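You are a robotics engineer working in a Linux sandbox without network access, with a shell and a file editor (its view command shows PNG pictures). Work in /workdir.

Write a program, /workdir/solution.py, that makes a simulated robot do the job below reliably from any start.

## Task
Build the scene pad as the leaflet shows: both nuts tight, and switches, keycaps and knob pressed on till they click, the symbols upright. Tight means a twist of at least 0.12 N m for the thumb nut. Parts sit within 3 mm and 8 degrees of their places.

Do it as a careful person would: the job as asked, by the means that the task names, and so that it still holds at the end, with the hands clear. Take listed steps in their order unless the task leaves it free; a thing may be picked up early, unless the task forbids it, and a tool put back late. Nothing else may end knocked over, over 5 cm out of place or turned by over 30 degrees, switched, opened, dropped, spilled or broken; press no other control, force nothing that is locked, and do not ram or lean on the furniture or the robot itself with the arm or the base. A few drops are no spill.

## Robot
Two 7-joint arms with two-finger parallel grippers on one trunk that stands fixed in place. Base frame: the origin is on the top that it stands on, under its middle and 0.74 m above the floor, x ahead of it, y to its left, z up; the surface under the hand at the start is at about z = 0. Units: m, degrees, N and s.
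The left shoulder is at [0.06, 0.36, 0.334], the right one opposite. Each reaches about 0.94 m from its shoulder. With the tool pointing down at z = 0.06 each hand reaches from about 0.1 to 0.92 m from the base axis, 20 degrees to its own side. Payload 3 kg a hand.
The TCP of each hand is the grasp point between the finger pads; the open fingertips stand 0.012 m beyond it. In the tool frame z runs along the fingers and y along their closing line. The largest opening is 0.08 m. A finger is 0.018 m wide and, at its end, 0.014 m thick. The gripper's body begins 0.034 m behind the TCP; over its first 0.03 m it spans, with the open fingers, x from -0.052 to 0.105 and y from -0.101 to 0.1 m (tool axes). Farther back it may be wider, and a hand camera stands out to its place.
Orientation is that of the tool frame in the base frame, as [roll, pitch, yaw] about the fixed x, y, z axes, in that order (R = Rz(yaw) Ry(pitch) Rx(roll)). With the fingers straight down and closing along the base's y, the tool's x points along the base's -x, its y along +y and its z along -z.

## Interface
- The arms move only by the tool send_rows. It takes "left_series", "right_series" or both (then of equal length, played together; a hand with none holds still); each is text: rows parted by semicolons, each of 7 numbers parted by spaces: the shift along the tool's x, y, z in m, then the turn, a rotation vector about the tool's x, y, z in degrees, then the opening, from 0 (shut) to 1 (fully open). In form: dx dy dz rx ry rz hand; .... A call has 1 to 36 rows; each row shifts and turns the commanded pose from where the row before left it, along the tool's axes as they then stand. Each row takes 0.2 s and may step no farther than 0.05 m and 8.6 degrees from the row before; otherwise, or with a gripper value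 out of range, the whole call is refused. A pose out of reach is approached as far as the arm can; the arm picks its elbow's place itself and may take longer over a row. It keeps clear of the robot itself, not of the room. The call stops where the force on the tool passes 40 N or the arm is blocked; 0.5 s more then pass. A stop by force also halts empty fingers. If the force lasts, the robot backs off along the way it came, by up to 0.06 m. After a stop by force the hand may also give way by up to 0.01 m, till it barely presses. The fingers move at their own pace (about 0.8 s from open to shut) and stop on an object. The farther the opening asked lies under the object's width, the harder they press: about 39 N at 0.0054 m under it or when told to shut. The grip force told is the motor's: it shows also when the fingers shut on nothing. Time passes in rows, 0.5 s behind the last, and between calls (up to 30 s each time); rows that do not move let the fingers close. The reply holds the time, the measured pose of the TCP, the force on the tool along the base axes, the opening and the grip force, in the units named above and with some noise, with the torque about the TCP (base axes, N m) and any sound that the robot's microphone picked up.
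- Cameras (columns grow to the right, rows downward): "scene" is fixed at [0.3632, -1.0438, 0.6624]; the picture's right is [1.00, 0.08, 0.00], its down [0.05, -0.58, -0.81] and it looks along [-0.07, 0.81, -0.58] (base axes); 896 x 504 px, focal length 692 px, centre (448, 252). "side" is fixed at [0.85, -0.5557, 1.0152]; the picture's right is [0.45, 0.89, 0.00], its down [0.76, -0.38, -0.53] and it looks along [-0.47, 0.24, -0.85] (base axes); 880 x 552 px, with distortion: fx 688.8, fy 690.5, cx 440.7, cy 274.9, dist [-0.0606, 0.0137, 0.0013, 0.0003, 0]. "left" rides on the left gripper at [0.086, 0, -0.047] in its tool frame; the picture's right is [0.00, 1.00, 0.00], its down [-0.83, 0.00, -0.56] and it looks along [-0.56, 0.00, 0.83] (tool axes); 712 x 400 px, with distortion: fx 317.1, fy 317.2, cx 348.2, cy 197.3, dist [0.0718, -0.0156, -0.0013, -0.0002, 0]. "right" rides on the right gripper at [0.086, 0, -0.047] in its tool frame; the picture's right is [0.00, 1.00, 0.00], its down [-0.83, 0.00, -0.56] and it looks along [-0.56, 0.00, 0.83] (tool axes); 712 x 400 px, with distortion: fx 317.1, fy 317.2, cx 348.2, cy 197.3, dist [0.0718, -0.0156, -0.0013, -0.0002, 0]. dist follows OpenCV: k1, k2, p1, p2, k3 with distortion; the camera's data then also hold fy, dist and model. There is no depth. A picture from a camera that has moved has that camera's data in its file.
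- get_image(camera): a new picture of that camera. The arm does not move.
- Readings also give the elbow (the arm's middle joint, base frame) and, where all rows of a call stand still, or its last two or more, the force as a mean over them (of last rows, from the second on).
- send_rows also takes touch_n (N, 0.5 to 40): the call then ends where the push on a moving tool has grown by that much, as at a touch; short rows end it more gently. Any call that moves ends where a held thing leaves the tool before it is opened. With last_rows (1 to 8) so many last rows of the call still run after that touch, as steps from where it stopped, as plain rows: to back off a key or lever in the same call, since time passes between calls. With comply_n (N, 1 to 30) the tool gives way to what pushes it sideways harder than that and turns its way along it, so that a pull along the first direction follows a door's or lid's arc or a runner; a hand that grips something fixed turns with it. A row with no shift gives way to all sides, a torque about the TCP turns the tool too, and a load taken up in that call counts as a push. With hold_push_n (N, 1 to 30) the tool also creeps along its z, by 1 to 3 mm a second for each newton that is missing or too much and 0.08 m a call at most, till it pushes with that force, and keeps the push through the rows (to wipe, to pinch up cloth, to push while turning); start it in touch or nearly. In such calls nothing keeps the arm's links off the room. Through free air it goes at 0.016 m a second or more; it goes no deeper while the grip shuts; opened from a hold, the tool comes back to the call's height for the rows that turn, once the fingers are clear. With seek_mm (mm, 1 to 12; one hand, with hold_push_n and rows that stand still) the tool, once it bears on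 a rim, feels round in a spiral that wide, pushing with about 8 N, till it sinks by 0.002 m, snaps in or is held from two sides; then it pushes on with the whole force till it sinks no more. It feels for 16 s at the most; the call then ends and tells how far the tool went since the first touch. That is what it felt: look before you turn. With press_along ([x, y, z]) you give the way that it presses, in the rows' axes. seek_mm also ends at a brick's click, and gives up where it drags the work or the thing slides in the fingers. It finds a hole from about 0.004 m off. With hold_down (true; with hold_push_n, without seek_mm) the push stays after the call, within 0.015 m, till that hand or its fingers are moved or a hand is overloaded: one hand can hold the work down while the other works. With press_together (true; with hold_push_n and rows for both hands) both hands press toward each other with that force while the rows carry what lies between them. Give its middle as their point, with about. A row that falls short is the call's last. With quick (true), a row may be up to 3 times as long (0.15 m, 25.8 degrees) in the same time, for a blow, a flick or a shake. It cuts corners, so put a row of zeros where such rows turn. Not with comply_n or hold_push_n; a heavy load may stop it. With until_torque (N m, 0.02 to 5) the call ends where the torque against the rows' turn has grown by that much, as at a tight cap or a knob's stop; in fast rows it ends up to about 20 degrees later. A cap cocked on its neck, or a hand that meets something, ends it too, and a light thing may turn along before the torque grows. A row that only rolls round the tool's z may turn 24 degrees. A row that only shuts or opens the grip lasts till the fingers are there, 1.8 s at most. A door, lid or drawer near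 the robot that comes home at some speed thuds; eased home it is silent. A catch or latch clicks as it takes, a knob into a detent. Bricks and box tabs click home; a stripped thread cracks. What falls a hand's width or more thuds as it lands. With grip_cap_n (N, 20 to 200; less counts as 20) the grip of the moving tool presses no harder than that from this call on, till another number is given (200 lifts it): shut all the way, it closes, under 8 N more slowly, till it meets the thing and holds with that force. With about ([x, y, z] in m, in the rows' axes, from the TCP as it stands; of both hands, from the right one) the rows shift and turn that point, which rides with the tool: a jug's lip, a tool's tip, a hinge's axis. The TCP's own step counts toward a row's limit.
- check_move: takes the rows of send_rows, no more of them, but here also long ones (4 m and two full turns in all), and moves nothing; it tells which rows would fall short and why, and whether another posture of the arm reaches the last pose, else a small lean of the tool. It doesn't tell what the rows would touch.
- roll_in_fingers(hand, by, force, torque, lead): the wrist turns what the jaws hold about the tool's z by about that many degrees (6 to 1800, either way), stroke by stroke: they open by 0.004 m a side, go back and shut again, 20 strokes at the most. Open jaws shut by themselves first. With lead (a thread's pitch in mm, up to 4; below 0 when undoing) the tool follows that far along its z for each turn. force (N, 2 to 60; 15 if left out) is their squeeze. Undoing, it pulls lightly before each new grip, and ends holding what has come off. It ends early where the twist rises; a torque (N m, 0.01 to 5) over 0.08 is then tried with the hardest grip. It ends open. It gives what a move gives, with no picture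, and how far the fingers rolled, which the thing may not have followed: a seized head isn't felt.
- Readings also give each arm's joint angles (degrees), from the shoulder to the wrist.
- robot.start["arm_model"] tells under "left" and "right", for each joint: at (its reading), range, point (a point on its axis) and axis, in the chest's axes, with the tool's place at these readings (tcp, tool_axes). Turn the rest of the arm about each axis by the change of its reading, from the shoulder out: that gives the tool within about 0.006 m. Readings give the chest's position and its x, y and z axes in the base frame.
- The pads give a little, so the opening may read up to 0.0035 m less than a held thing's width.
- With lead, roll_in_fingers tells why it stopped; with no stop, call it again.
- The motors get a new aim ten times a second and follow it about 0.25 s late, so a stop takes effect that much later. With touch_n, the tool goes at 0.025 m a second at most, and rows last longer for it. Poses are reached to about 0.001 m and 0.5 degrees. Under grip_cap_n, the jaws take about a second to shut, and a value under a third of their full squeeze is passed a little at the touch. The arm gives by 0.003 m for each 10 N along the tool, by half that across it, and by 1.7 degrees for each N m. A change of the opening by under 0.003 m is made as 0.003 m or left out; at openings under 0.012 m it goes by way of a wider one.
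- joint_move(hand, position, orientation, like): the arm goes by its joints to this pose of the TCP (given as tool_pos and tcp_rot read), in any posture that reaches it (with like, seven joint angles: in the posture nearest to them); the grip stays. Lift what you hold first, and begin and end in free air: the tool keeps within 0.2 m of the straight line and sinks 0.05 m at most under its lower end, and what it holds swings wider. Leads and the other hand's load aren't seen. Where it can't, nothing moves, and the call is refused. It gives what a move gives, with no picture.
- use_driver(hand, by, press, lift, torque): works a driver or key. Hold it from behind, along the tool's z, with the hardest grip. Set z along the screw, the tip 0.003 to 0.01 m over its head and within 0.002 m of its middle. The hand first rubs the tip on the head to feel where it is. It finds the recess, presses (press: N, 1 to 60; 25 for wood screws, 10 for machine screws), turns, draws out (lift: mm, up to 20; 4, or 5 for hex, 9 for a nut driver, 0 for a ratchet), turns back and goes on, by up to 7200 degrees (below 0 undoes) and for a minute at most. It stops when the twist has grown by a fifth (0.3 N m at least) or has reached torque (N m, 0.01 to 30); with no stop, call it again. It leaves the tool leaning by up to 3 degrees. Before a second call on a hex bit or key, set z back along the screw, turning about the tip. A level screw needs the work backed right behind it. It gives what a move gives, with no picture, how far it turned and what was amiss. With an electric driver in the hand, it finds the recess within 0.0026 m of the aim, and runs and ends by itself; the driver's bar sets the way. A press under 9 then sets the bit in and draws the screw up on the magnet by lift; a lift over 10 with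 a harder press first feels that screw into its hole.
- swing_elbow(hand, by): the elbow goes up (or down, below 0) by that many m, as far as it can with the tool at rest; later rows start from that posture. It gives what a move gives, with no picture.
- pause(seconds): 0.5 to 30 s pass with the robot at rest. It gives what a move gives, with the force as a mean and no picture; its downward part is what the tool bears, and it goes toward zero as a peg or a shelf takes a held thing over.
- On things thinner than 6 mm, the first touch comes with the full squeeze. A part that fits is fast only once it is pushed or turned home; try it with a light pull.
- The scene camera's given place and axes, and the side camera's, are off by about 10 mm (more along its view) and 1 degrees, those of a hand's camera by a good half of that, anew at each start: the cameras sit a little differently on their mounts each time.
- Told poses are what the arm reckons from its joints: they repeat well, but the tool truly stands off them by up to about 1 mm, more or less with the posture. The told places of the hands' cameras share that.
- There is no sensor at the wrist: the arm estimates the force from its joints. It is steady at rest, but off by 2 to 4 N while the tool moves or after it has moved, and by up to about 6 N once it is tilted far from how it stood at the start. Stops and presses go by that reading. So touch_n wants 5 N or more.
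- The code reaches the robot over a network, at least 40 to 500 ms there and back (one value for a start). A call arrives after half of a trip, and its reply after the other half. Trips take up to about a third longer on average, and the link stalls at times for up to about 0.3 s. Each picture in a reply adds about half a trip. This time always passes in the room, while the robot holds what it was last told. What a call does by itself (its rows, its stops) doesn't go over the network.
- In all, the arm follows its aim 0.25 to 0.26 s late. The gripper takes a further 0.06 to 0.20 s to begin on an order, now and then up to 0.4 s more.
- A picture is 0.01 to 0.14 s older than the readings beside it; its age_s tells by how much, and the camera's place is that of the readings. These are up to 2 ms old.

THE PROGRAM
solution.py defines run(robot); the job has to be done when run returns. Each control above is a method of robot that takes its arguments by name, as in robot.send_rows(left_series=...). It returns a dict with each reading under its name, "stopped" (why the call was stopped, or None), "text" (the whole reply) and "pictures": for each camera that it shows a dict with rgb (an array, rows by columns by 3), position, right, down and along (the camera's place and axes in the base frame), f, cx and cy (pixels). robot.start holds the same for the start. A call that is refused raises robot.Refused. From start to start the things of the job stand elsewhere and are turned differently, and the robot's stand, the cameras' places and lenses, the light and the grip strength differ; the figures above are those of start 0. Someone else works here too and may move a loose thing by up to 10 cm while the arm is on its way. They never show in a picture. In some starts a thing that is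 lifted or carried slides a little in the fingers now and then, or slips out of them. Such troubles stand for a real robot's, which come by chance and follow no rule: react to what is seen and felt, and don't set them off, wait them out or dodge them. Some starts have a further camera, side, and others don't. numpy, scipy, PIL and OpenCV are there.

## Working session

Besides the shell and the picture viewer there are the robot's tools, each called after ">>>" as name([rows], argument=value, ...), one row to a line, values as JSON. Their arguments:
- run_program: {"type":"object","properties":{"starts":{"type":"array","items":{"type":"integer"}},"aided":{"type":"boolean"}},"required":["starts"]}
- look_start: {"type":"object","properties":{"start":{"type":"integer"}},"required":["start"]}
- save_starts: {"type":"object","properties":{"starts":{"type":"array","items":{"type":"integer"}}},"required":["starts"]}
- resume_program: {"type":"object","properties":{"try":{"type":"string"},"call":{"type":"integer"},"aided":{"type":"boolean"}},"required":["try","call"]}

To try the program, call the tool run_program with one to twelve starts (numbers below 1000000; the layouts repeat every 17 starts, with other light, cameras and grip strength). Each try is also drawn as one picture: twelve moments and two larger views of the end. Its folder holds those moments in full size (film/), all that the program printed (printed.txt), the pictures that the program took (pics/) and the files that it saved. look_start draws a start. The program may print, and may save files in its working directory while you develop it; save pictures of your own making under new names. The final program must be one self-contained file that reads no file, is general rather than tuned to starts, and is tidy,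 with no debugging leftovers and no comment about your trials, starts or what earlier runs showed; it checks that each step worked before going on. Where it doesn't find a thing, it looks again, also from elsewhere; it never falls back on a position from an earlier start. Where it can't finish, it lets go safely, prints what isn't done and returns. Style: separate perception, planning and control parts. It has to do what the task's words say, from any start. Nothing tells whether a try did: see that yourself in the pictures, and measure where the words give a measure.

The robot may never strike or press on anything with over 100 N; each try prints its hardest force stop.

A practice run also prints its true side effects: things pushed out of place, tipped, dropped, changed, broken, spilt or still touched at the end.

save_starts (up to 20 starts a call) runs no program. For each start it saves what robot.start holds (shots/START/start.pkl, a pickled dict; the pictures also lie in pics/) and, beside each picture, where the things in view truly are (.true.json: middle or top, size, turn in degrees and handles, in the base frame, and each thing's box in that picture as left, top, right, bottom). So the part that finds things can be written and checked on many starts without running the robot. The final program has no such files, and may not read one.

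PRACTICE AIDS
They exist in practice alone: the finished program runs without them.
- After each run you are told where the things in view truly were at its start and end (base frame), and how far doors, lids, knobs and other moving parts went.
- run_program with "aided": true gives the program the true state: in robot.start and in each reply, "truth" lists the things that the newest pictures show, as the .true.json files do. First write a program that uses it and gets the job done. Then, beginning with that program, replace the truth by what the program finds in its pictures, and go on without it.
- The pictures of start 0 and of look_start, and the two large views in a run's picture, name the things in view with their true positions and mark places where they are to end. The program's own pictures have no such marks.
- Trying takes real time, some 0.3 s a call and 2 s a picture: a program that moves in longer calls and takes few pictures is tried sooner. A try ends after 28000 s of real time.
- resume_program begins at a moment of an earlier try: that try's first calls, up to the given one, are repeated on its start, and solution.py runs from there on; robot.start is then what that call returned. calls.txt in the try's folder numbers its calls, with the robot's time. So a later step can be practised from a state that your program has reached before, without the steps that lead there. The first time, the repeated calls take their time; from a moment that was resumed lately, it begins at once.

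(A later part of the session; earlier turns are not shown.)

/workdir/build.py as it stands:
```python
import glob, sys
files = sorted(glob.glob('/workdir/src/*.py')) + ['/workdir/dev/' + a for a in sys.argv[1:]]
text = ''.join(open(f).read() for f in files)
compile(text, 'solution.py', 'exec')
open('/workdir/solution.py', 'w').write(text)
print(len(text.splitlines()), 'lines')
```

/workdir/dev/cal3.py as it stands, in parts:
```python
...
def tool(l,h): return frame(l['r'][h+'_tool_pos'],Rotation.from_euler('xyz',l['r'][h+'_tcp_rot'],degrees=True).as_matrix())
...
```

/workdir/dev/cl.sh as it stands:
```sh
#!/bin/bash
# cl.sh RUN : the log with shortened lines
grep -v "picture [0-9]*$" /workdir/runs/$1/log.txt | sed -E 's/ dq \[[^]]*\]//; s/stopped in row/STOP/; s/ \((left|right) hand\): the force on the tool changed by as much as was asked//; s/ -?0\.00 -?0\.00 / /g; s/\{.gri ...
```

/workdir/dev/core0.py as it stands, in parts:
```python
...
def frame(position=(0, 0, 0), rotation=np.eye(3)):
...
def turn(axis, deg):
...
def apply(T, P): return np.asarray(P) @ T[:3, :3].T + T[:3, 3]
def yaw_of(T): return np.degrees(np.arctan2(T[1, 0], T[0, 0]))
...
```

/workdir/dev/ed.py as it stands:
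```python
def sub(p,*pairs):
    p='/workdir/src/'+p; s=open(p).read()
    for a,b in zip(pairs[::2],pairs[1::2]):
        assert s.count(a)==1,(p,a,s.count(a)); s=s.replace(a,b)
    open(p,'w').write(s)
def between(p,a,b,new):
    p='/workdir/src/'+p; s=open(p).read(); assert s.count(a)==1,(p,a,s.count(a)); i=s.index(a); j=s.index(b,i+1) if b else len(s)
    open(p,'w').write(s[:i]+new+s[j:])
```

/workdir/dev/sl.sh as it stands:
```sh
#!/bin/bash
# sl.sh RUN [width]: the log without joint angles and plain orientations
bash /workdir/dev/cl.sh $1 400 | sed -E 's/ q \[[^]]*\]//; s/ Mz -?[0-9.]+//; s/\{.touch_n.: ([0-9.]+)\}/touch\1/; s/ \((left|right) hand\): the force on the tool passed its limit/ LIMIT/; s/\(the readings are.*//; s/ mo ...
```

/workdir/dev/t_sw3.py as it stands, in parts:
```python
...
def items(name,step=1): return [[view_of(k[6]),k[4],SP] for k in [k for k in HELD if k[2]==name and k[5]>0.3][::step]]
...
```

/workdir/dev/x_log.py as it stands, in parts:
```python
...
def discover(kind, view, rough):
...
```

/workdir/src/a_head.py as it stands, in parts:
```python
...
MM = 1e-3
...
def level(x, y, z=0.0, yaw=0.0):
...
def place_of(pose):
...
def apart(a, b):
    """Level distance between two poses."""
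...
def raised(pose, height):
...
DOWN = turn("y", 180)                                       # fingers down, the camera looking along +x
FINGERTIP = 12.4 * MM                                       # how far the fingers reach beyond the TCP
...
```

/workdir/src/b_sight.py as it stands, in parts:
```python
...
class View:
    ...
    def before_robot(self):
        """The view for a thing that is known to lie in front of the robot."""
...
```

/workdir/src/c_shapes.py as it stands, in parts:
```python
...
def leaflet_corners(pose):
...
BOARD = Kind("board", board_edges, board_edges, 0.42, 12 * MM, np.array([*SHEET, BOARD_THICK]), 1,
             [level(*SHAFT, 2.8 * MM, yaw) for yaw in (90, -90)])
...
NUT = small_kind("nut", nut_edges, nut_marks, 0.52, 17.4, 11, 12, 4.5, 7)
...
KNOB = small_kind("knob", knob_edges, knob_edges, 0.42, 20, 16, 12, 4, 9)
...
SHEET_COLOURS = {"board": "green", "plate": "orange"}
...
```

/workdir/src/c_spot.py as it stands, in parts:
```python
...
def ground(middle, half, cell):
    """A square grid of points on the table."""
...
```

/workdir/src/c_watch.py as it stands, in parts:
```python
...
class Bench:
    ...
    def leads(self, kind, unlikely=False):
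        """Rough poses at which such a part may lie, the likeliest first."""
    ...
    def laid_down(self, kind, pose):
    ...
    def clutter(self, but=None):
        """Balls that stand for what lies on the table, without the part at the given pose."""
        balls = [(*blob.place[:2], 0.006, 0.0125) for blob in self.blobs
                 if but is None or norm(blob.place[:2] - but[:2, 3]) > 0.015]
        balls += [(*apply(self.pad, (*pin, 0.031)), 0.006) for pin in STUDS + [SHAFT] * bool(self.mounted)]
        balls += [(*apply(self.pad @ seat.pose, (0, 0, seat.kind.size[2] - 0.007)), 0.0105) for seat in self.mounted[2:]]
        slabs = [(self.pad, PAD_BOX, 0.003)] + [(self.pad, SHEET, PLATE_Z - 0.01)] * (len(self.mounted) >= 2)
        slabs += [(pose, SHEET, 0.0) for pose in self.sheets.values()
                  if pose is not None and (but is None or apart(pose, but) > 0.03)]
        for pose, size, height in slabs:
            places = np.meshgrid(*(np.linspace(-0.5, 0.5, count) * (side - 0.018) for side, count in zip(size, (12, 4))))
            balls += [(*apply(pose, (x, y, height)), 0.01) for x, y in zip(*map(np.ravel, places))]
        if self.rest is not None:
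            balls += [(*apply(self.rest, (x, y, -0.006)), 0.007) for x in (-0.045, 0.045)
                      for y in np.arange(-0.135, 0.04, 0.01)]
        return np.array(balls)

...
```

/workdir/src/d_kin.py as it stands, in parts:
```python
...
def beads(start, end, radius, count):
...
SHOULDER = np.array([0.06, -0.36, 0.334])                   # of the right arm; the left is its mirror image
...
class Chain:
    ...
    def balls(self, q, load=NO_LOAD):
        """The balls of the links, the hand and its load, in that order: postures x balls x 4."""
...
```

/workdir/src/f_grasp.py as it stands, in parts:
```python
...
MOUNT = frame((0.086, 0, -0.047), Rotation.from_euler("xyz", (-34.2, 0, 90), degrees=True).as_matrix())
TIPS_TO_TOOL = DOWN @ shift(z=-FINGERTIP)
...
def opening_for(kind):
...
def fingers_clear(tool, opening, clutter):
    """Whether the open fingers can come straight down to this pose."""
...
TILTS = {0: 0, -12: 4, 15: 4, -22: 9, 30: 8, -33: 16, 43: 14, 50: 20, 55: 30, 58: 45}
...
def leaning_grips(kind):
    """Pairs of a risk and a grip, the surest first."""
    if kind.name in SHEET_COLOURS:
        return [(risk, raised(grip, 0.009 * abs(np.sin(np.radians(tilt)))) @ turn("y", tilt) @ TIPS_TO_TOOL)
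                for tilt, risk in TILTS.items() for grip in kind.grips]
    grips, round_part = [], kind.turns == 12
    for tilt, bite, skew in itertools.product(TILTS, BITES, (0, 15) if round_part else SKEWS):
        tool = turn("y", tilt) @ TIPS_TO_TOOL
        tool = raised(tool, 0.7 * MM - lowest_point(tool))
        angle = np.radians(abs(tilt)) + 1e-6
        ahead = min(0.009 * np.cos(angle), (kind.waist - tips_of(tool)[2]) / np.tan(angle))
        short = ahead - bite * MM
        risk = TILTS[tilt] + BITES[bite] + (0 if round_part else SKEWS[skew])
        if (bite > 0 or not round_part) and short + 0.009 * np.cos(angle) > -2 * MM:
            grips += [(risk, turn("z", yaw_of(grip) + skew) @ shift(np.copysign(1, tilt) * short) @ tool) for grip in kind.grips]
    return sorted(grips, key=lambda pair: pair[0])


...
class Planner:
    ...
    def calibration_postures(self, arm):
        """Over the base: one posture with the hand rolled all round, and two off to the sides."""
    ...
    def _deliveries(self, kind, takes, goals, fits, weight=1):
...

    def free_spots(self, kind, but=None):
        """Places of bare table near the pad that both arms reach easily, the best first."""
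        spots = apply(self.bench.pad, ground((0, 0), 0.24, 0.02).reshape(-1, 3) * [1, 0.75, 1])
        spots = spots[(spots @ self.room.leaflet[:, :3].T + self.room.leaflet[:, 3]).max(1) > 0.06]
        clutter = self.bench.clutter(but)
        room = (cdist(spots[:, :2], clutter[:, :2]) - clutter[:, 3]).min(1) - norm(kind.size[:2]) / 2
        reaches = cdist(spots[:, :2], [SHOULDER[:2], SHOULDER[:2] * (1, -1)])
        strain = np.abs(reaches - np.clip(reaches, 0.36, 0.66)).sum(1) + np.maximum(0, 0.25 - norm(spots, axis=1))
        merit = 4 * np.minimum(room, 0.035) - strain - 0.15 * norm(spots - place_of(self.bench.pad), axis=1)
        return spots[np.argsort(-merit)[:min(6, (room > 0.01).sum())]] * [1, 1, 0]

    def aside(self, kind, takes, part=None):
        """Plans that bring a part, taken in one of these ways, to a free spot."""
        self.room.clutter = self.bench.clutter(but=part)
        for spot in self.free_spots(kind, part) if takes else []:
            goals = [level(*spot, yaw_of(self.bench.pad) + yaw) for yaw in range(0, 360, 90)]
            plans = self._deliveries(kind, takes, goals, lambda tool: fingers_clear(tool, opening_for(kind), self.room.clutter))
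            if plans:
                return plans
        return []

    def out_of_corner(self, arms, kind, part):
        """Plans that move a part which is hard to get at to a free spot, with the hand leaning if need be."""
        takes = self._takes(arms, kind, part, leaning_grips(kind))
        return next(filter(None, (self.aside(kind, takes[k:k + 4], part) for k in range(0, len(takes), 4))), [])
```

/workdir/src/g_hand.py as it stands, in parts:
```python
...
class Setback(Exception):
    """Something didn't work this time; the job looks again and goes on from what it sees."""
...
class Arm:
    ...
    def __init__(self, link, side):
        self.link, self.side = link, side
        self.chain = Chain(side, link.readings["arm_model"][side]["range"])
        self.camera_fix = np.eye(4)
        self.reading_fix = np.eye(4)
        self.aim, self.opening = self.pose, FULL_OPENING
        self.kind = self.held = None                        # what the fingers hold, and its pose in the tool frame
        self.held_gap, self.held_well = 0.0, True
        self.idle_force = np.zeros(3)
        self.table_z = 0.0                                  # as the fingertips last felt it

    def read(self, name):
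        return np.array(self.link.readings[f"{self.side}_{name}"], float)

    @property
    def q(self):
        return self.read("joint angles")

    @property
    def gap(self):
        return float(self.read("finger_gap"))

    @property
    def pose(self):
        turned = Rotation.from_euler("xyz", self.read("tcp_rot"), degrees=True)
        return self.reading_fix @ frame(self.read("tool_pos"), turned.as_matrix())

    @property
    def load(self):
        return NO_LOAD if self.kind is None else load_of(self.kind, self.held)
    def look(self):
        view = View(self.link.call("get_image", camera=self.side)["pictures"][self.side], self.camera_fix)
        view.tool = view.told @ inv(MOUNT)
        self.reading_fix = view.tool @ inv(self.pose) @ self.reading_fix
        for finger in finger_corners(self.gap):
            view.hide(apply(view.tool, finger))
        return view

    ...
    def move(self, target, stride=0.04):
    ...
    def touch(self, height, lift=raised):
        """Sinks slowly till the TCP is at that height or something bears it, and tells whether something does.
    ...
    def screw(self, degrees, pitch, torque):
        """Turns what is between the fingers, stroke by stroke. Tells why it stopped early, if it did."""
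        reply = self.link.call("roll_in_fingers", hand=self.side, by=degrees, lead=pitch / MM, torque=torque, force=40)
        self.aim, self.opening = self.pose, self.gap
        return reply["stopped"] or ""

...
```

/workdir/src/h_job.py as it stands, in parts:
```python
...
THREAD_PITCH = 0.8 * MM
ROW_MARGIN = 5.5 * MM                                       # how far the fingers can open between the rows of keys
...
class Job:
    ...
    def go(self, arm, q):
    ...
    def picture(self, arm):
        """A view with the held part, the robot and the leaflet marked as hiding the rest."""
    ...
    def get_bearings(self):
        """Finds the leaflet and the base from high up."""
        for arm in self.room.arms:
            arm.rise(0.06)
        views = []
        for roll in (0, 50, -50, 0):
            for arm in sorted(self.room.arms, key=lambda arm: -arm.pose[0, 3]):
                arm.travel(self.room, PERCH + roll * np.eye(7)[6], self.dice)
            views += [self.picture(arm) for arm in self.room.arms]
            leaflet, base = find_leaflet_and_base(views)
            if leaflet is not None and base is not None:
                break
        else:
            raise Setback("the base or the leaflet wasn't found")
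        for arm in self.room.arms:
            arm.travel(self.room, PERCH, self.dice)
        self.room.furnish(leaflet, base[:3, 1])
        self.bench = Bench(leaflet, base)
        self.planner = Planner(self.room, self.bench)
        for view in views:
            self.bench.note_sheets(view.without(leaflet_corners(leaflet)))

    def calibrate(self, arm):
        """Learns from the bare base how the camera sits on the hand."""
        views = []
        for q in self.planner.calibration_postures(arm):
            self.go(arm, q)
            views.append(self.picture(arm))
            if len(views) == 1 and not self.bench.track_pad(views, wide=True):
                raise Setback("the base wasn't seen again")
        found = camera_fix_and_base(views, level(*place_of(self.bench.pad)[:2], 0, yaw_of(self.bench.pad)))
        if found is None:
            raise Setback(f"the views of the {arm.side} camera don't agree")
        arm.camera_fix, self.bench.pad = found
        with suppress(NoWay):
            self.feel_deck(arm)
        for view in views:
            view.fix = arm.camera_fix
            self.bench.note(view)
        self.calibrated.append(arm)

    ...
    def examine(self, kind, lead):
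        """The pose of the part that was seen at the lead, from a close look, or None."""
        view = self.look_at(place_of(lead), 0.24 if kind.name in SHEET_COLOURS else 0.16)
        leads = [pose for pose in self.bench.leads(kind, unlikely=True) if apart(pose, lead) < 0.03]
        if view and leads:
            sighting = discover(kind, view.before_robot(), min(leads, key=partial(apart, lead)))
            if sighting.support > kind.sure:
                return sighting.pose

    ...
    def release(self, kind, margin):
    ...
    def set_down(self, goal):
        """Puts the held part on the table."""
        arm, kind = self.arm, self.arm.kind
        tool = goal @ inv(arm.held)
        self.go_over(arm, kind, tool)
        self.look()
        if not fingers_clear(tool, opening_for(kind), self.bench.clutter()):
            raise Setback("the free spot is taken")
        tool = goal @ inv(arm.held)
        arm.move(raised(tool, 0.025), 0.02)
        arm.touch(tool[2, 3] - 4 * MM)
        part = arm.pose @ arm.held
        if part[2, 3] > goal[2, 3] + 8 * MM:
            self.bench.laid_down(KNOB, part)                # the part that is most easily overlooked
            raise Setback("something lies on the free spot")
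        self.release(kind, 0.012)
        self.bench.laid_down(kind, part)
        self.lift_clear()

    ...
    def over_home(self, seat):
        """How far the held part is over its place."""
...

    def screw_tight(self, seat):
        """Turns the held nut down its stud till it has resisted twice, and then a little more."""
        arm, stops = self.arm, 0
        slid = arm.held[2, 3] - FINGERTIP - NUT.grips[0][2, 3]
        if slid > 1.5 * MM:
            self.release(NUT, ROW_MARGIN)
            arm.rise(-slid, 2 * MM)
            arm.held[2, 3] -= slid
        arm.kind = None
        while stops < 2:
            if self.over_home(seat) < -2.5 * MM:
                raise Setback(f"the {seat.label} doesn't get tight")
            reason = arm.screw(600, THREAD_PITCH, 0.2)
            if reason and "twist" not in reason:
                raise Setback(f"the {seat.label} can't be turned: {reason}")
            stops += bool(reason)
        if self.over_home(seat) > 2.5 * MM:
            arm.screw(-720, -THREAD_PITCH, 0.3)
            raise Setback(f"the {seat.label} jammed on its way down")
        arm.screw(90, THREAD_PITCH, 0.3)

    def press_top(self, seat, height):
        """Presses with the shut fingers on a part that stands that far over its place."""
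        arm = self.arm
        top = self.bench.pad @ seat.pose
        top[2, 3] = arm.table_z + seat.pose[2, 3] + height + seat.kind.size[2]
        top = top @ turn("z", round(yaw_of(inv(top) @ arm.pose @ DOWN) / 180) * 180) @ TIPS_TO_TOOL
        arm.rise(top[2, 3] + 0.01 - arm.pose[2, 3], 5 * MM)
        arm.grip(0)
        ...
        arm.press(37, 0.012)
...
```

```bash
cd /workdir && bash dev/sl.sh 041_start19 150 | sed -n '/> mount (knob)/,$p' | grep -E "discover|SETBACK" | sed -E 's/ \| 0.00\]/]/g; s/ from .*//; s/discover knob//' | grep -E "\[2[01][0-9]\.[0-9]+ -3[234]|SETB" | head -20; echo; bash dev/sl.sh 041_start19 150 | sed -n '/> mount (knob)/,$p' | grep -cE "discover";  bash dev/sl.sh 041_start19 150 | sed -n '/> mount (knob)/,$p' | head -12; echo; bash dev/sl.sh 041_start22 150 | sed -n '/> mount (knob)/,$p' | grep -vE "^> (move_aside|try_to)|^< (aside|examine|outlook|touch|find)" | awk '/fit star/{n++; if(n>2) next} !/fit star/{n=0} {print}' | head -90
```

```text
! SETBACK in find no knob was found
! SETBACK in find no knob was found
! SETBACK in find no knob was found

23
> mount (knob) 
> find (knob) 
< next_to_search [ 0.196 -0.129 0. ] 0.0s
< outlook (left [ 62.771 -12.011 8.415 150.853 2.657 41.062 -21. ]) 0.2s
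 #917 1712.3 l 5 rows [259.7 -135.4 85.1] [-179.8 0.5 84.7] F [0.0 3.0 -0.1] gap 24.1 
 #918 1714.1 l joint [196.5 -34.7 217.5] [179.7 0.1 90.0] F [2.1 1.7 0.0] gap 24.1 
> examine (knob [210.77 -332.22 0.00 | 0.00]) 
< outlook (left [ 64.066 42.584 11.625 97.574 7.838 34.302 -69. ]) 0.1s
 #920 1716.7 l joint [227.9 -315.5 82.1] [179.8 13.8 45.0] F [1.4 2.2 1.4] gap 24.1 
< next_to_search [ 0.433 -0.183 0. ] 0.0s
< outlook (left [ 51.016 24.101 -4.115 102.8 2.098 53.172 -89. ]) 0.1s
 #922 1718.2 l 3 rows [231.4 -310.9 104.1] [179.7 13.8 45.0] F [2.1 3.3 0.3] gap 24.1 

> mount (knob) 
> find (knob) 
> examine (knob [236.59 74.81 0.00 | 0.00]) 
 #935 1969.3 l 5 rows [255.4 -137.7 84.2] [-179.7 0.2 88.4] F [0.4 -1.2 -2.2] gap 23.8 
 #936 1971.0 l joint [250.7 60.6 83.1] [-179.8 -15.9 135.2] F [0.8 0.4 -2.4] gap 23.8 
> examine (knob [448.55 -285.26 0.00 | 0.00]) 
 #938 1974.8 l joint [445.9 -283.1 85.5] [180.0 -0.3 135.1] F [1.8 1.0 -0.9] gap 23.8 
 discover knob 172 [459.87 -295.20 0.00 | 0.00] 0.43/66 from [456.87 -288.20 0.00 | 0.00]
< to_seat (Plan(17 l [-0.00 0.00 16.40 | 180.00 0.00 180.00]) Plan(29 l [-0.00 0.00 16.40 | 180.00 0.00 150.00]) Plan(32 l [-0.00 0.00 16.40 | 180.00 
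> take (knob [459.87 -295.20 0.00 | 0.00] Plan(17 l [-0.00 0.00 16.40 | 180.00 0.00 180.00])) 
 #940 1977.6 l joint [459.2 -295.7 84.3] [179.9 -0.2 179.9] F [0.4 -0.1 -2.2] gap 23.8 
 #941 1978.8 l 1 rows grip [459.2 -295.8 84.4] [179.9 -0.2 179.8] F [0.5 -0.1 -2.1] gap 32.0 
 fit star knob_edges [173] [459.03 -295.10 0.26 | 0.00 -0.01 0.00] 0.31/64 moved [1.15 0.60 0.26 | 0.00 -0.01 0.00]
 #943 check every row is in reach
 #944 1981.1 l 4 rows [457.4 -297.2 35.3] [179.9 -0.2 179.8] F [1.1 -0.1 -1.7] gap 32.0 
 fit star knob_edges [174] [458.60 -295.53 -0.06 | 0.00] 0.14/64 moved [0.48 0.17 -0.06 | 0.00]
! SETBACK in take the knob isn't where it was
> recover () 
 #946 1983.4 l 5 rows [456.6 -296.5 85.6] [179.9 -0.2 179.8] F [0.9 1.2 -2.9] gap 32.0 
> mount (knob) 
> left_in_seat (knob) 
 #947 1986.1 l joint [273.7 -170.8 105.2] [180.0 -0.1 179.9] F [1.0 0.3 -1.5] gap 32.0 
 fit track_pad built_edges [175] [273.89 -132.89 0.78 | -0.49 0.14 -91.77] 0.78/224 moved [0.21 0.88 -0.37 | -0.49 0.14 0.07]
 fit <genexpr> knob_edges [175] [273.21 -171.66 28.37 | -0.69 -0.02 -92.51] 0.17/64 moved [0.71 0.28 0.68 | -0.20 -0.15 -0.73]
 fit <genexpr> knob_edges [175] [272.83 -170.62 29.41 | -0.03 1.51 -92.01] 0.16/64 moved [-0.32 -0.12 -0.28 | 0.46 1.37 -0.22]
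 fit <genexpr> knob_edges [175] [272.27 -170.12 30.14 | -0.28 1.52 -91.93] 0.12/64 moved [-0.80 -0.69 -1.56 | 0.20 1.39 -0.15]
 fit <genexpr> knob_edges [175] [272.82 -171.83 32.87 | -1.61 1.76 -91.50] 0.09/64 moved [0.89 -0.09 -0.82 | -1.12 1.62 0.29]
 fit <genexpr> knob_edges [175] [273.73 -170.44 36.44 | 0.42 -0.85 -92.48] 0.12/64 moved [-0.53 0.77 0.76 | 0.91 -0.98 -0.72]
 fit <genexpr> knob_edges [175] [273.10 -170.86 37.18 | -4.48 -0.61 -92.18] 0.11/64 moved [-0.09 0.16 -0.51 | -3.99 -0.75 -0.41]
 fit <genexpr> knob_edges [175] [273.21 -171.66 28.37 | -0.69 -0.02 -92.51] 0.17/64 moved [0.71 0.28 0.68 | -0.20 -0.15 -0.73]
 fit <genexpr> knob_edges [175] [272.83 -170.62 29.41 | -0.03 1.51 -92.01] 0.16/64 moved [-0.32 -0.12 -0.28 | 0.46 1.37 -0.22]
 fit <genexpr> knob_edges [175] [272.27 -170.12 30.14 | -0.28 1.52 -91.93] 0.12/64 moved [-0.80 -0.69 -1.56 | 0.20 1.39 -0.15]
 fit <genexpr> knob_edges [175] [272.82 -171.83 32.87 | -1.61 1.76 -91.50] 0.09/64 moved [0.89 -0.09 -0.82 | -1.12 1.62 0.29]
 fit <genexpr> knob_edges [175] [273.73 -170.44 36.44 | 0.42 -0.85 -92.48] 0.12/64 moved [-0.53 0.77 0.76 | 0.91 -0.98 -0.72]
 fit <genexpr> knob_edges [175] [273.10 -170.86 37.18 | -4.48 -0.61 -92.18] 0.11/64 moved [-0.09 0.16 -0.51 | -3.99 -0.75 -0.41]
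> find (knob) 
< next_to_search [ 0.353 0.047 -0. ] 0.0s
 #949 1989.1 l joint [259.6 46.6 217.8] [-179.8 0.2 -179.8] F [1.6 0.4 -1.7] gap 32.0 
> examine (knob [248.83 81.66 0.00 | 0.00]) 
 #951 1992.5 l joint [248.5 61.1 82.7] [179.8 -16.2 90.0] F [0.3 0.2 -2.1] gap 32.0 
> examine (knob [450.83 -280.34 0.00 | 0.00]) 
 #953 1996.3 l joint [447.8 -278.4 85.6] [-179.8 0.0 134.9] F [2.0 1.2 -2.6] gap 32.0 
 discover knob 178 [458.21 -294.90 0.00 | 0.00] 0.51/66 from [456.46 -289.15 0.00 | 0.00]
< to_seat (Plan(16 l [-0.00 0.00 16.40 | 180.00 0.00 180.00]) Plan(26 l [-0.00 0.00 16.40 | 180.00 0.00 150.00]) Plan(32 l [-0.00 0.00 16.40 | 180.00 
> take (knob [458.21 -294.90 0.00 | 0.00] Plan(26 l [-0.00 0.00 16.40 | 180.00 0.00 150.00])) 
 #955 1998.4 l joint [458.4 -294.9 84.5] [180.0 -0.1 150.0] F [1.1 0.5 -1.0] gap 32.0 
 #956 1999.4 l 1 rows grip [458.3 -294.9 84.8] [-179.9 0.0 149.8] F [1.1 0.6 -1.0] gap 32.0 
 fit star knob_edges [179] [459.19 -294.76 0.04 | 0.01 -0.00 -0.00] 0.28/64 moved [1.23 0.40 0.04 | 0.01 -0.00 -0.00]
 #958 check every row is in reach
 #959 2001.8 l 4 rows [456.8 -296.6 33.7] [-179.9 0.0 149.8] F [1.2 -0.1 -2.8] gap 32.0 
 fit star knob_edges [180] [459.42 -295.73 -0.15 | 0.00] 0.30/66 moved [-1.04 -0.33 -0.15 | 0.00]
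 #961 2003.5 l 2 rows [459.5 -296.6 34.1] [-179.9 -0.1 149.8] F [0.4 0.9 -1.8] gap 32.0 
 #962 2005.2 l 5 rows [459.7 -295.7 32.4] [-179.9 0.0 150.3] F [1.8 0.7 -2.0] gap 32.0 
 #963 2010.0 l 22 rows touch5 [459.6 -296.3 11.8] [180.0 -0.1 150.4] F [1.1 0.5 -1.3] gap 32.0 STOP 20
 #964 2011.5 l 5 rows touch5 [459.6 -296.3 11.8] [180.0 -0.1 150.4] F [1.1 0.4 -1.1] gap 32.0 STOP 4
 #965 2012.7 l 2 rows [459.7 -296.3 16.0] [-179.9 0.0 150.3] F [0.8 0.1 -2.0] gap 32.0 
 #966 2014.1 l 1 rows grip [459.7 -296.3 15.9] [-179.9 0.0 150.3] F [0.8 0.1 -2.0] gap 18.7 
 #967 2015.6 l 4 rows [459.6 -296.0 27.8] [-179.9 -0.1 150.4] F [1.6 0.4 -2.5] gap 18.7 
 #968 2017.4 l 5 rows [459.5 -296.2 84.1] [-179.9 0.0 150.3] F [1.0 -0.3 -3.2] gap 18.7 
 fit star knob_edges [181] [459.76 -295.59 68.07 | -0.01 0.02 -0.00] 0.25/32 moved [0.56 0.50 0.02 | -0.00]
 fit star knob_edges [181] [459.98 -296.84 72.01 | -0.01 0.02 -0.00] 0.04/24 moved [-0.17 -0.20 -0.04 | -0.00]
< try_to_take True 0.4s
> insert (knob [38.00 -0.00 27.00 | 30.00]) 
 #970 2021.1 l 11 rows [274.8 -170.7 84.7] [-179.4 0.1 88.6] F [0.2 -0.5 -2.5] gap 18.7 
 fit star knob_edges [182] [275.02 -170.17 68.72 | -0.48 0.21 -61.70] 0.71/31 moved [0.15 0.38 0.58 | -0.01 -0.01 0.00]
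 fit track_pad built_edges [182] [273.85 -132.61 0.51 | 0.07 0.54 -91.70] 0.89/123 moved [-0.28 -0.05 -0.27 | 0.07 0.54 0.07]
 #972 2022.8 l 2 rows [272.6 -172.4 84.7] [-179.9 -0.4 88.6] F [2.3 -0.2 -2.0] gap 18.7 
 #973 2024.0 l 2 rows [272.7 -171.9 68.1] [-179.9 -0.4 88.6] F [0.3 -0.5 -1.2] gap 18.7 
 #974 2025.5 l 4 rows [272.7 -172.1 56.3] [-179.9 -0.4 88.6] F [0.4 -0.8 -1.5] gap 18.7 
 fit star knob_edges [183] [271.28 -170.42 40.27 | 0.25 0.42 -61.71] 0.24/37 moved [0.11 -0.89 0.50 | 0.01 0.01 -0.00]
 fit star knob_edges [183] [272.09 -172.42 43.79 | 0.24 0.41 -61.71] 0.05/21 moved [0.06 0.17 0.04 | -0.00]
 fit track_pad built_edges [183] [273.27 -133.08 0.78 | -0.24 0.02 -91.85] 0.88/130 moved [0.48 -0.57 0.27 | -0.24 0.02 -0.15]
 #976 2028.0 l 5 rows [272.6 -172.3 56.9] [-179.9 0.1 88.6] F [1.5 0.6 -1.8] gap 18.7 
 #977 2029.8 l 5 rows [272.0 -172.4 57.3] [-179.4 0.1 88.6] F [1.4 0.7 -1.7] gap 18.7 
 #978 2031.6 l 5 rows [271.9 -172.5 57.1] [-179.9 0.0 88.1] F [0.8 -1.4 -2.6] gap 18.7 
 #979 2033.4 l 5 rows [272.4 -172.4 57.2] [-179.7 0.0 88.3] F [0.5 1.3 -2.0] gap 18.7 
 #980 2035.6 l 14 rows touch5 [272.0 -172.5 51.9] [-179.6 0.0 88.6] F [0.8 2.5 -1.4] gap 18.7 STOP 7
 #981 2037.0 l 9 rows touch5 [271.9 -172.3 51.6] [-179.6 0.0 88.6] F [1.3 0.4 -1.9] gap 18.7 STOP 3
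 #982 2038.4 l 3 rows [272.4 -172.4 57.5] [-179.6 0.0 88.6] F [2.0 -0.1 -3.0] gap 18.7 
 fit star knob_edges [184] [272.37 -171.61 41.76 | -0.24 0.18 -61.73] 0.58/31 moved [0.45 0.10 0.64 | -0.00 -0.01 -0.00]
 fit track_pad built_edges [184] [273.30 -133.01 0.93 | -0.24 0.02 -91.80] 0.91/128 moved [-0.06 0.03 0.15 | -0.24 0.02 0.05]
 #984 2040.6 l 5 rows [273.0 -172.0 56.7] [-179.6 0.0 88.6] F [0.6 -0.2 -1.8] gap 18.7 
 #985 2042.8 l 14 rows touch5 [273.2 -172.0 53.0] [-179.6 0.0 88.6] F [0.8 0.8 -1.6] gap 18.7 STOP 7
 #986 2044.3 l 11 rows touch5 [273.2 -172.0 53.0] [-179.6 0.0 88.6] F [0.8 0.8 -1.6] gap 18.7 STOP 3
 #987 2045.4 l 2 rows [273.2 -172.3 56.3] [-179.6 0.0 88.6] F [0.7 0.0 -2.8] gap 18.7 
 fit star knob_edges [185] [271.68 -171.77 40.04 | -0.25 0.18 -61.73] 0.31/36 moved [0.47 -0.57 0.20 | 0.01 0.00 -0.00]
 fit star knob_edges [185] [272.63 -172.59 43.74 | -0.26 0.17 -61.73] 0.24/21 moved [0.45 -0.07 -0.10 | -0.00]
 fit track_pad built_edges [185] [273.34 -133.07 0.79 | -0.32 -0.02 -91.76] 0.85/130 moved [0.05 0.04 -0.14 | -0.32 -0.02 0.04]
 #989 2047.9 l 5 rows [272.1 -173.1 56.6] [-179.6 0.0 88.6] F [0.3 1.9 -1.9] gap 18.7 
 #990 2049.6 l 5 rows [272.0 -173.5 56.5] [-179.6 0.0 88.6] F [0.1 1.4 -1.7] gap 18.7 
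```

```bash
cd /workdir && for r in 20 22 24 27 28; do echo == $r; bash dev/sl.sh 041_start$r 200 | grep -vE "^ #|^< (aside|examine|outlook|touch|find|to_seat|out_of)" | grep -B9 "isn't where it was" | grep -E "discover|fit|isn't" | sed -E 's/ moved \[([-0-9. ]+) \|.*/ mv \1/; s/ fit (<genexpr>|locate) / /; s/ from .*//; s/-?0\.0[0-9] -?0\.0[0-9] //' | cut -c1-100 | tail -26; done
```

```text
== 20
 cap_edges pause [285] [91.69 -189.55 -0.02 | 51.13] 0.92/84 mv 0.19 -0.09 -0.02
 cap_edges pause [285] [91.82 -189.48 0.16 | 50.26] 0.93/86 mv 0.35 -0.10 0.16
 cap_edges pause [285] [91.67 -189.57 -0.05 | 51.23] 0.92/84 mv 0.15 -0.11 -0.05
 symbol_edges pause [285] [92.01 -189.61 0.18 | 50.48] 1.00/28 mv 0.02 -0.23 0.01
 cap_edges pause [286] [92.46 -188.98 1.11 | 50.50] 0.70/84 mv 0.79 -0.17 1.11
 cap_edges pause [286] [92.43 -188.99 1.08 | 50.59] 0.69/84 mv 0.74 -0.27 1.08
 cap_edges pause [286] [92.48 -188.96 1.13 | 50.42] 0.68/84 mv 0.84 -0.06 1.13
 symbol_edges pause [286] [92.25 -189.15 1.14 | 49.92] 0.25/28 mv -0.26 0.05 0.03
! SETBACK in take the pause isn't where it was
 cap_edges pause [289] [91.92 -189.64 0.02 | 51.01] 0.94/84 mv 0.08 -0.25 0.02
 cap_edges pause [289] [91.91 -189.65 -0.01 | 51.11] 0.94/84 mv 0.03 -0.25 -0.01
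 cap_edges pause [289] [91.92 -189.64 0.01 | 50.92] 0.94/84 mv 0.11 -0.23 0.01
 symbol_edges pause [289] [92.14 -189.77 0.07 | 50.86] 1.00/28 mv 0.04 -0.25 0.05
 cap_edges pause [290] [92.52 -189.01 1.12 | 50.23] 0.69/84 mv 2.27 -0.22 1.12
 cap_edges pause [290] [92.15 -189.96 0.50 | 44.24] 0.23/84 mv 1.36 -0.34 0.50
 cap_edges pause [290] [90.64 -191.07 0.59 | 50.32] 0.44/84 mv 0.34 0.53 0.59
 symbol_edges pause [290] [92.52 -189.01 1.13 | 50.34] 0.14/28 mv 0.00 0.00 0.01
! SETBACK in take the pause isn't where it was
== 22
 switch_edges [101] [424.67 -337.69 0.08 | 20.48] 0.96/54 mv 0.27 0.14 0.08
 switch_edges [101] [424.67 -337.72 0.09 | 20.07] 0.98/54 mv 0.24 0.15 0.09
 switch_edges [101] [424.65 -337.67 0.09 | 20.88] 0.93/54 mv 0.28 0.13 0.09
 switch_marks [101] [424.68 -337.67 0.08 | 20.45] 0.84/25 mv -0.01
 switch_edges [102] [420.66 -339.35 -0.10 | 30.78] 0.07/55 mv 1.04 -0.13 -0.10
 switch_edges [102] [419.99 -339.69 -0.31 | 19.10] 0.11/54 mv 0.31 -0.08 -0.31
 switch_edges [102] [419.76 -339.70 -0.07 | 12.07] 0.03/70 mv -1.10 -0.76 -0.07
 switch_marks [102] [420.67 -339.45 -0.27 | 19.24] 0.04/25 mv 0.73 0.00 0.04
! SETBACK in take the switch isn't where it was
 discover knob 172 [459.87 -295.20 0.00 | 0.00] 0.43/66
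 fit star knob_edges [173] [459.03 -295.10 0.26 | 0.00] 0.31/64 mv 1.15 0.60 0.26
 fit star knob_edges [174] [458.60 -295.53 -0.06 | 0.00] 0.14/64 mv 0.48 0.17 -0.06
! SETBACK in take the knob isn't where it was
== 24
 cap_edges pause [313] [363.98 -138.03 0.00 | 88.93] 0.98/86 mv -0.06 0.25 0.00
 cap_edges pause [313] [363.97 -138.04 -0.01 | 88.73] 0.98/86 mv -0.13 0.23 -0.01
 symbol_edges pause [313] [364.08 -137.97 0.06 | 88.46] 1.00/28 mv 0.07 -0.11 0.07
 cap_edges pause [314] [364.72 -137.76 0.91 | 87.87] 0.67/84 mv 0.29 -0.74 0.91
 cap_edges pause [314] [364.84 -135.50 0.92 | 87.47] 0.43/84 mv 0.31 -1.92 0.92
 cap_edges pause [314] [364.68 -137.76 0.88 | 87.81] 0.67/84 mv 1.53 -1.48 0.88
 symbol_edges pause [314] [364.72 -137.76 0.91 | 87.87] 0.00/28 mv 0.00
! SETBACK in take the pause isn't where it was
 cap_edges pause [317] [364.22 -138.28 -0.27 | 88.34] 0.97/86 mv 0.25 -0.24 -0.27
 cap_edges pause [317] [364.24 -138.28 -0.25 | 88.29] 0.97/86 mv 0.28 -0.23 -0.25
 cap_edges pause [317] [364.25 -138.27 -0.23 | 88.45] 0.97/86 mv 0.21 -0.31 -0.23
 symbol_edges pause [317] [364.24 -138.19 -0.31 | 88.27] 1.00/28 mv 0.09 -0.02 -0.04
 cap_edges pause [318] [364.44 -137.80 0.75 | 87.90] 0.61/84 mv -0.48 -1.23 0.75
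 cap_edges pause [318] [362.63 -136.16 -0.19 | 103.45] 0.17/84 mv 0.18 0.57 -0.19
 cap_edges pause [318] [362.61 -139.42 0.08 | 73.84] 0.19/84 mv -0.24 0.57 0.08
 symbol_edges pause [318] [364.44 -137.80 0.75 | 87.90] 0.00/28 mv 0.00
! SETBACK in take the pause isn't where it was
 cap_edges pause [321] [363.91 -138.36 -0.26 | 88.33] 1.00/86 mv -0.01 -0.09 -0.26
 cap_edges pause [321] [363.90 -138.37 -0.27 | 88.19] 1.00/86 mv 0.00 -0.08 -0.27
 cap_edges pause [321] [363.92 -138.36 -0.24 | 88.44] 1.00/86 mv -0.02 -0.10 -0.24
 symbol_edges pause [321] [364.04 -138.23 -0.20 | 88.13] 1.00/28 mv 0.14 -0.13 0.06
 cap_edges pause [322] [364.71 -137.85 0.98 | 87.88] 0.67/84 mv -0.47 -0.81 0.98
 cap_edges pause [322] [362.76 -136.22 -0.23 | 103.35] 0.20/84 mv 0.16 0.13 -0.23
 cap_edges pause [322] [362.68 -139.34 0.03 | 75.13] 0.17/84 mv -0.01 0.23 0.03
 symbol_edges pause [322] [364.71 -137.85 0.98 | 87.88] 0.00/28 mv 0.00
! SETBACK in take the pause isn't where it was
== 27
 switch_edges [63] [347.21 -305.43 0.09 | 72.42] 0.80/55 mv 0.20 0.24 0.09
 switch_edges [63] [347.20 -305.43 0.08 | 73.22] 0.80/55 mv 0.23 0.22 0.08
 switch_edges [63] [347.27 -305.47 0.16 | 71.90] 0.76/54 mv 0.15 0.20 0.16
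 switch_marks [63] [347.22 -305.48 0.06 | 70.92] 0.76/25 mv -0.03
 switch_edges [64] [342.29 -305.26 -0.00 | 64.39] 0.03/70 mv 0.19
 switch_edges [64] [342.21 -301.43 0.00 | 72.42] 0.00/55 mv 0.00
 switch_edges [64] [341.07 -306.22 0.05 | 79.11] 0.03/70 mv 0.02 1.16 0.05
 switch_marks [64] [342.29 -305.26 -0.00 | 64.39] 0.00/40 mv -0.00
! SETBACK in take the switch isn't where it was
== 28
 discover nut 36 [258.54 -459.90 0.21 | 0.00] 1.00/36
 nut_edges [37] [257.41 -458.35 -0.54 | 0.10] 0.72/36 mv -0.13 0.56 -0.54
 nut_marks [37] [257.45 -458.27 -0.62 | 0.10] 0.83/36 mv 0.04 0.08 -0.08
 nut_edges [38] [254.41 -458.35 0.00 | 0.00] 0.00/36 mv 0.00
 nut_marks [38] [254.41 -458.35 0.00 | 0.00] 0.00/36 mv 0.00
! SETBACK in take the nut isn't where it was
```

```bash
cd /workdir && for r in 19 20 21 24; do echo == $r; bash dev/sl.sh 041_start$r 200 | grep -E "^ #|SETBACK.*(slipped|missed)|^< find|^> (insert|set_down|take)" | awk '{a[NR]=$0} END{for(i=1;i<=NR;i++) if(a[i]~/SETBACK/){for(j=i-5;j<=i;j++)print a[j]; for(j=i;j<=NR&&j<i+60;j++) if(a[j]~/^< find/){print a[j];break}}}' | sed -E 's/ F \[[^]]*\]//; s/^(> take \([a-z]+ \[[^]]*\]).*/\1/' | cut -c1-150; done
```

```text
== 19
 #832 1608.4 l 2 rows [362.8 -138.8 13.4] [-179.7 -0.3 176.7] gap 30.0 
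 #833 1609.4 l 1 rows grip [362.8 -138.7 13.4] [-179.7 -0.3 176.7] gap 17.0 
 #834 1611.0 l 5 rows [362.3 -138.5 25.7] [-179.7 -0.3 176.7] gap 17.0 
 #835 1612.3 l 5 rows [363.0 -138.6 84.6] [-179.7 -0.3 176.7] gap 0.0 STOP 5 (left hand): the held thing left the tool; the commanded pose is now the 
 #836 1613.5 r pause {'seconds': 0.6} [206.4 -202.9 744.2] [-180.0 -22.1 -133.0] gap 30.0 
! SETBACK in take the plus slipped out of the fingers
< find [363.86 -137.33 -0.46 | -0.01 0.00 -2.86] 0.5s
== 20
 #1223 2471.4 l 5 rows [373.0 -213.2 25.3] [179.8 -0.1 -146.3] gap 16.9 
 #1224 2473.2 l 5 rows [373.8 -213.4 84.5] [179.8 -0.1 -146.3] gap 16.9 
> insert (plus cap [-18.00 -17.50 27.10 | 0.00]) 
 #1226 2475.1 l 17 rows [347.1 -189.2 84.2] [-179.9 0.0 -166.7] gap 0.0 STOP 3 (left hand): the held thing left the tool; the commanded pose is now th
 #1227 2476.4 r pause {'seconds': 0.6} [206.2 -203.5 744.8] [-179.9 -21.8 -132.8] gap 23.9 
! SETBACK in insert the plus slipped out of the fingers
< find [437.56 -251.86 -0.57 | -0.02 0.00 21.35] 2.6s
 #1259 2533.2 r 5 rows [435.3 -251.0 26.9] [180.0 11.8 -169.4] gap 16.7 
 #1260 2535.4 r 7 rows [419.4 -254.2 100.7] [180.0 11.7 -169.3] gap 16.7 
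> set_down ([318.59 -86.73 0.00 | 179.16]) 
 #1262 2539.2 r 22 rows [367.8 -155.9 100.9] [-178.5 11.7 -71.2] gap 0.0 heard: thud / STOP 13 (right hand): the held thing left the tool; the command
 #1263 2540.6 r pause {'seconds': 0.6} [367.9 -155.9 100.9] [-178.5 11.7 -71.3] gap 0.0 
! SETBACK in set_down the plus slipped out of the fingers
< find [318.46 -271.09 0.54 | 0.02 0.00 45.65] 0.6s
== 21
 #554 1304.8 r 5 rows [428.1 -450.0 25.2] [-179.8 0.0 121.2] gap 14.5 
 #555 1306.6 r 5 rows [428.2 -450.2 85.1] [-179.8 0.0 121.2] gap 14.5 
> set_down ([352.41 -120.20 0.00 | 179.05]) 
 #557 1308.9 r 20 rows [409.0 -369.3 84.6] [-179.6 0.1 157.3] gap 0.0 STOP 5 (right hand): the held thing left the tool; the commanded pose is now the
 #558 1310.3 r pause {'seconds': 0.6} [408.9 -369.3 84.6] [-179.6 0.1 157.3] gap 0.0 
! SETBACK in set_down the switch slipped out of the fingers
< find [415.20 -391.57 0.08 | 0.00 -0.01 51.67] 0.5s
 #566 1325.9 l 6 rows [256.9 -222.1 52.9] [180.0 0.2 88.7] gap 20.9 
 #567 1327.8 l 5 rows [257.0 -220.8 53.0] [180.0 0.2 88.7] gap 20.9 
 #568 1331.2 l 13 rows touch5 [257.2 -221.1 38.7] [180.0 0.2 88.7] gap 20.9 
 #569 1332.7 l 1 rows grip [257.1 -221.1 38.6] [179.8 -0.2 88.7] gap 0.0 
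 #570 1333.9 l 1 rows grip [257.1 -221.1 38.6] [179.8 -0.2 88.7] gap 20.9 
! SETBACK in retake the fingers missed the switch
< find [415.20 -391.57 0.08 | 0.00 -0.01 51.67] 0.5s
> set_down ([307.59 -99.38 0.00 | -0.82]) 
 #759 1643.2 l 13 rows [344.1 -99.1 84.2] [-179.3 -29.9 178.6] gap 16.8 
 #761 1645.5 l 4 rows [303.4 -99.6 41.6] [-179.8 -29.7 179.0] gap 16.8 
 #762 1648.9 l 26 rows touch5 [304.1 -99.0 26.1] [-179.8 -29.8 179.0] gap 0.0 STOP 14 (left hand): the held thing left the tool; the commanded pose is
 #763 1650.4 r pause {'seconds': 0.6} [206.8 -203.1 744.5] [179.9 -22.1 -132.9] gap 27.3 
! SETBACK in set_down the record slipped out of the fingers
< find [310.02 -100.39 -0.92 | -1.39] 0.6s
> insert (stop cap [-42.00 -17.50 27.10 | -0.00]) 
 #960 1972.1 l 13 rows [257.4 -198.1 85.3] [-179.7 -0.3 -90.6] gap 16.8 
 #962 1974.0 l 2 rows [257.5 -198.1 85.2] [-179.7 -0.3 -91.1] gap 16.8 
 #963 1975.4 l 3 rows [257.5 -197.5 59.4] [-180.0 -0.6 -91.1] gap 0.0 STOP 3 (left hand): the held thing left the tool; the commanded pose is now the 
 #964 1976.8 r pause {'seconds': 0.6} [206.4 -203.4 743.9] [179.9 -21.9 -132.8] gap 29.9 
! SETBACK in insert the stop slipped out of the fingers
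< find [157.02 -202.63 -1.03 | 0.01 0.00 78.54] 0.3s
== 24
 #349 929.8 l 5 rows [293.7 -339.1 28.2] [-179.9 -0.2 79.0] gap 14.5 
 #350 931.5 l 5 rows [293.8 -338.7 84.7] [-179.9 -0.2 79.0] gap 14.5 
> insert (pause switch [6.00 17.50 15.60 | 90.00]) 
 #352 934.1 l 9 rows [291.6 -159.0 85.1] [179.5 0.4 86.6] gap 0.0 STOP 9 (left hand): the held thing left the tool; the commanded pose is now the meas
 #353 935.4 r pause {'seconds': 0.6} [206.4 -203.2 744.2] [-179.9 -22.1 -133.2] gap 22.4 
! SETBACK in insert the switch slipped out of the fingers
< find [71.46 -181.68 0.21 | 0.00 0.01 38.43] 0.3s
```

```bash
cd /workdir && grep -rn "rolled" dev/*.py runs/0[12]*/printed.txt | head -5 | cut -c1-250; cat > tmp/e.py <<'EOF'
exec(open('/workdir/dev/ed.py').read())
# told mount
sub('g_hand.py', '''        self.camera_fix = np.eye(4)
        self.reading_fix = np.eye(4)
''', '''        self.mount = MOUNT                                  # of the camera, as it is told
        self.camera_fix = self.reading_fix = np.eye(4)
''', '''    @property
    def pose(self):
        turned = Rotation.from_euler("xyz", self.read("tcp_rot"), degrees=True)
        return self.reading_fix @ frame(self.read("tool_pos"), turned.as_matrix())
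''', '''    @property
    def told_pose(self):
        return frame(self.read("tool_pos"), Rotation.from_euler("xyz", self.read("tcp_rot"), degrees=True).as_matrix())

    @property
    def pose(self):
        return self.reading_fix @ self.told_pose
''', '''        view.tool = view.told @ inv(MOUNT)
        self.reading_fix = view.tool @ inv(self.pose) @ self.reading_fix
''', '''        view.tool = view.told @ inv(self.mount)
        self.reading_fix = view.tool @ inv(self.told_pose)
''', '''        """Turns what is between the fingers, stroke by stroke. Tells why it stopped early, if it did."""''',
'''        """Turns what is between the fingers, stroke by stroke. Tells how far, and why it stopped early if it did."""''',
'''        return reply["stopped"] or ""''', '''        return float(reply["fingers rolled"]), reply["stopped"] or ""''')
sub('h_job.py', '''        views = []
        for q in self.planner.calibration_postures(arm):
            self.go(arm, q)
            views.append(self.picture(arm))
''', '''        views, mounts = [], []
        for q in self.planner.calibration_postures(arm):
            self.go(arm, q)
            views.append(self.picture(arm))
            mounts.append(place_of(inv(arm.told_pose) @ views[-1].told))
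''', '''        arm.camera_fix, self.bench.pad = found
''', '''        arm.camera_fix, self.bench.pad = found
        arm.mount, arm.reading_fix = frame(np.mean(mounts[:4], 0), MOUNT[:3, :3]), np.eye(4)
''')
between('h_job.py', '    def screw_tight(self, seat):', '    def press_top(', '''    def screw_tight(self, seat):
        """Turns the held nut down its stud till it has resisted twice, and then a little more."""
        arm, height, stops = self.arm, self.over_home(seat), 0
        home = place_of(raised(arm.pose @ arm.held, -height))

        def line_up():                                      # the hand drifts from stroke to stroke
            arm.move(raised(level(*home, yaw_of(arm.pose @ DOWN)) @ NUT.grips[0] @ TIPS_TO_TOOL, max(height, 0.0)), 2 * MM)

        if arm.held[2, 3] - FINGERTIP - NUT.grips[0][2, 3] > 1.5 * MM:
            self.release(NUT, ROW_MARGIN)
            line_up()
        arm.kind = None
        while stops < 2:
            turned, reason = arm.screw(450, THREAD_PITCH, 0.2)
            height -= THREAD_PITCH * turned / 360
            if reason and "twist" not in reason or height < -3.5 * MM:
                raise Setback(f"the {seat.label} doesn't get tight")
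            stops += bool(reason)
            line_up()
        if height > 2.5 * MM:
            arm.screw(-720, -THREAD_PITCH, 0.3)
            raise Setback(f"the {seat.label} jammed on its way down")
        arm.screw(90, THREAD_PITCH, 0.3)

''')
# board grips, free spots, rails
sub('f_grasp.py', '''        return [(risk, raised(grip, 0.009 * abs(np.sin(np.radians(tilt)))) @ turn("y", tilt) @ TIPS_TO_TOOL)
                for tilt, risk in TILTS.items() for grip in kind.grips]
''', '''        return [(risk + yaw / 9, raised(grip, 0.009 * abs(np.sin(np.radians(tilt)))) @ turn("z", yaw) @ turn("y", tilt) @ TIPS_TO_TOOL)
                for tilt, risk in TILTS.items() for grip in kind.grips for yaw in ((0, 90) if kind is BOARD else (0,))]
''')
between('f_grasp.py', '    def free_spots(self', '    def out_of_corner(', '''    def free_spots(self, kind, but=None):
        """Poses for the part on bare table near the pad, where both arms reach it easily; the best first."""
        pad, sheet = self.bench.pad, kind.name in SHEET_COLOURS
        places = apply(pad, ground((0, 0), 0.3, 0.02).reshape(-1, 3) * [1, 0.7, 1]) * [1, 1, 0]
        spots = np.array([level(*place, yaw_of(pad) + yaw) for place in places for yaw in range(0, 180 if sheet else 1, 30)])

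        def room(balls):
            local = (balls[:, :2] - spots[:, None, :2, 3]) @ spots[:, :2, :2]
            return (norm(np.maximum(np.abs(local) - kind.size[:2] / 2, 0), axis=2) - balls[:, 3]).min(1, initial=1.0)

        leaflet = np.array(beads(*leaflet_corners(self.bench.leaflet)[[0, 3]], 0.04, 20))
        free = room(np.r_[self.bench.clutter(but), leaflet]) - 4 * MM
        known = room(np.c_[self.bench.unseen, np.full(len(self.bench.unseen), 0.02)]) > 0
        places = spots[:, :3, 3]
        reaches = cdist(places[:, :2], [SHOULDER[:2], SHOULDER[:2] * (1, -1)])
        strain = np.abs(reaches - np.clip(reaches, 0.36, 0.66)).sum(1) + np.maximum(0, 0.25 - norm(places, axis=1))
        merit = 4 * np.minimum(free, 0.035) - strain - 0.15 * norm(places - place_of(pad), axis=1) + 0.1 * known
        usable = (free > 6 * MM) & (apply(inv(self.bench.leaflet), places)[:, 1] < 0)
        return spots[usable][np.argsort(-merit[usable])[:8]]

    def aside(self, kind, takes, part=None, lie=np.eye(4)):
        """Plans that bring a part, taken in one of these ways, to a free spot and leave it lying so."""
        self.room.clutter = self.bench.clutter(but=part)
        for spot in self.free_spots(kind, part) if takes else []:
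            goals = [spot @ turn("z", yaw) @ lie for yaw in range(0, 360, 180 if kind.name in SHEET_COLOURS else 90)]
            plans = self._deliveries(kind, takes, goals, lambda tool: fingers_clear(tool, opening_for(kind), self.room.clutter))
            if plans:
                return plans
        return []

''')
sub('c_watch.py', '''        if self.rest is not None:
            balls += [(*apply(self.rest, (x, y, -0.006)), 0.007) for x in (-0.045, 0.045)
                      for y in np.arange(-0.135, 0.04, 0.01)]
''', '''        rest, ahead = (self.sheets.get("plate"), 0.14) if self.rest is None else (self.rest, 0.04)
        if rest is not None:                                # its rails may lie to either side till the plate is seen closely
            balls += [(*apply(rest, (x, y, 0))[:2], 0.006, 0.007) for x in (-0.045, 0.045) for y in np.arange(-0.135, ahead, 0.01)]
''')
sub('h_job.py', '''        arm.touch(tool[2, 3] - 4 * MM)
        part = arm.pose @ arm.held
        if part[2, 3] > goal[2, 3] + 8 * MM:
            self.bench.laid_down(KNOB, part)                # the part that is most easily overlooked
            raise Setback("something lies on the free spot")
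''', '''        borne = arm.touch(tool[2, 3] - 5 * MM)
        part = arm.pose @ arm.held
        if not borne or part[2, 3] > goal[2, 3] + (0.016 if kind.name in SHEET_COLOURS else 0.008):
            self.bench.laid_down(KNOB, part)                # the part that is most easily overlooked
            raise Setback("the spot isn't bare table")
''', '''        leads = [pose for pose in self.bench.leads(kind, unlikely=True) if apart(pose, lead) < 0.03]
        if view and leads:
            sighting = discover(kind, view.before_robot(), min(leads, key=partial(apart, lead)))
''', '''        leads = [pose for pose in self.bench.leads(kind, unlikely=True) if apart(pose, lead) < 0.03]
        if view:
            sighting = discover(kind, view.before_robot(), min(leads, key=partial(apart, lead), default=lead))
''')
EOF
python tmp/e.py && python build.py
```

```text
2097 lines
```

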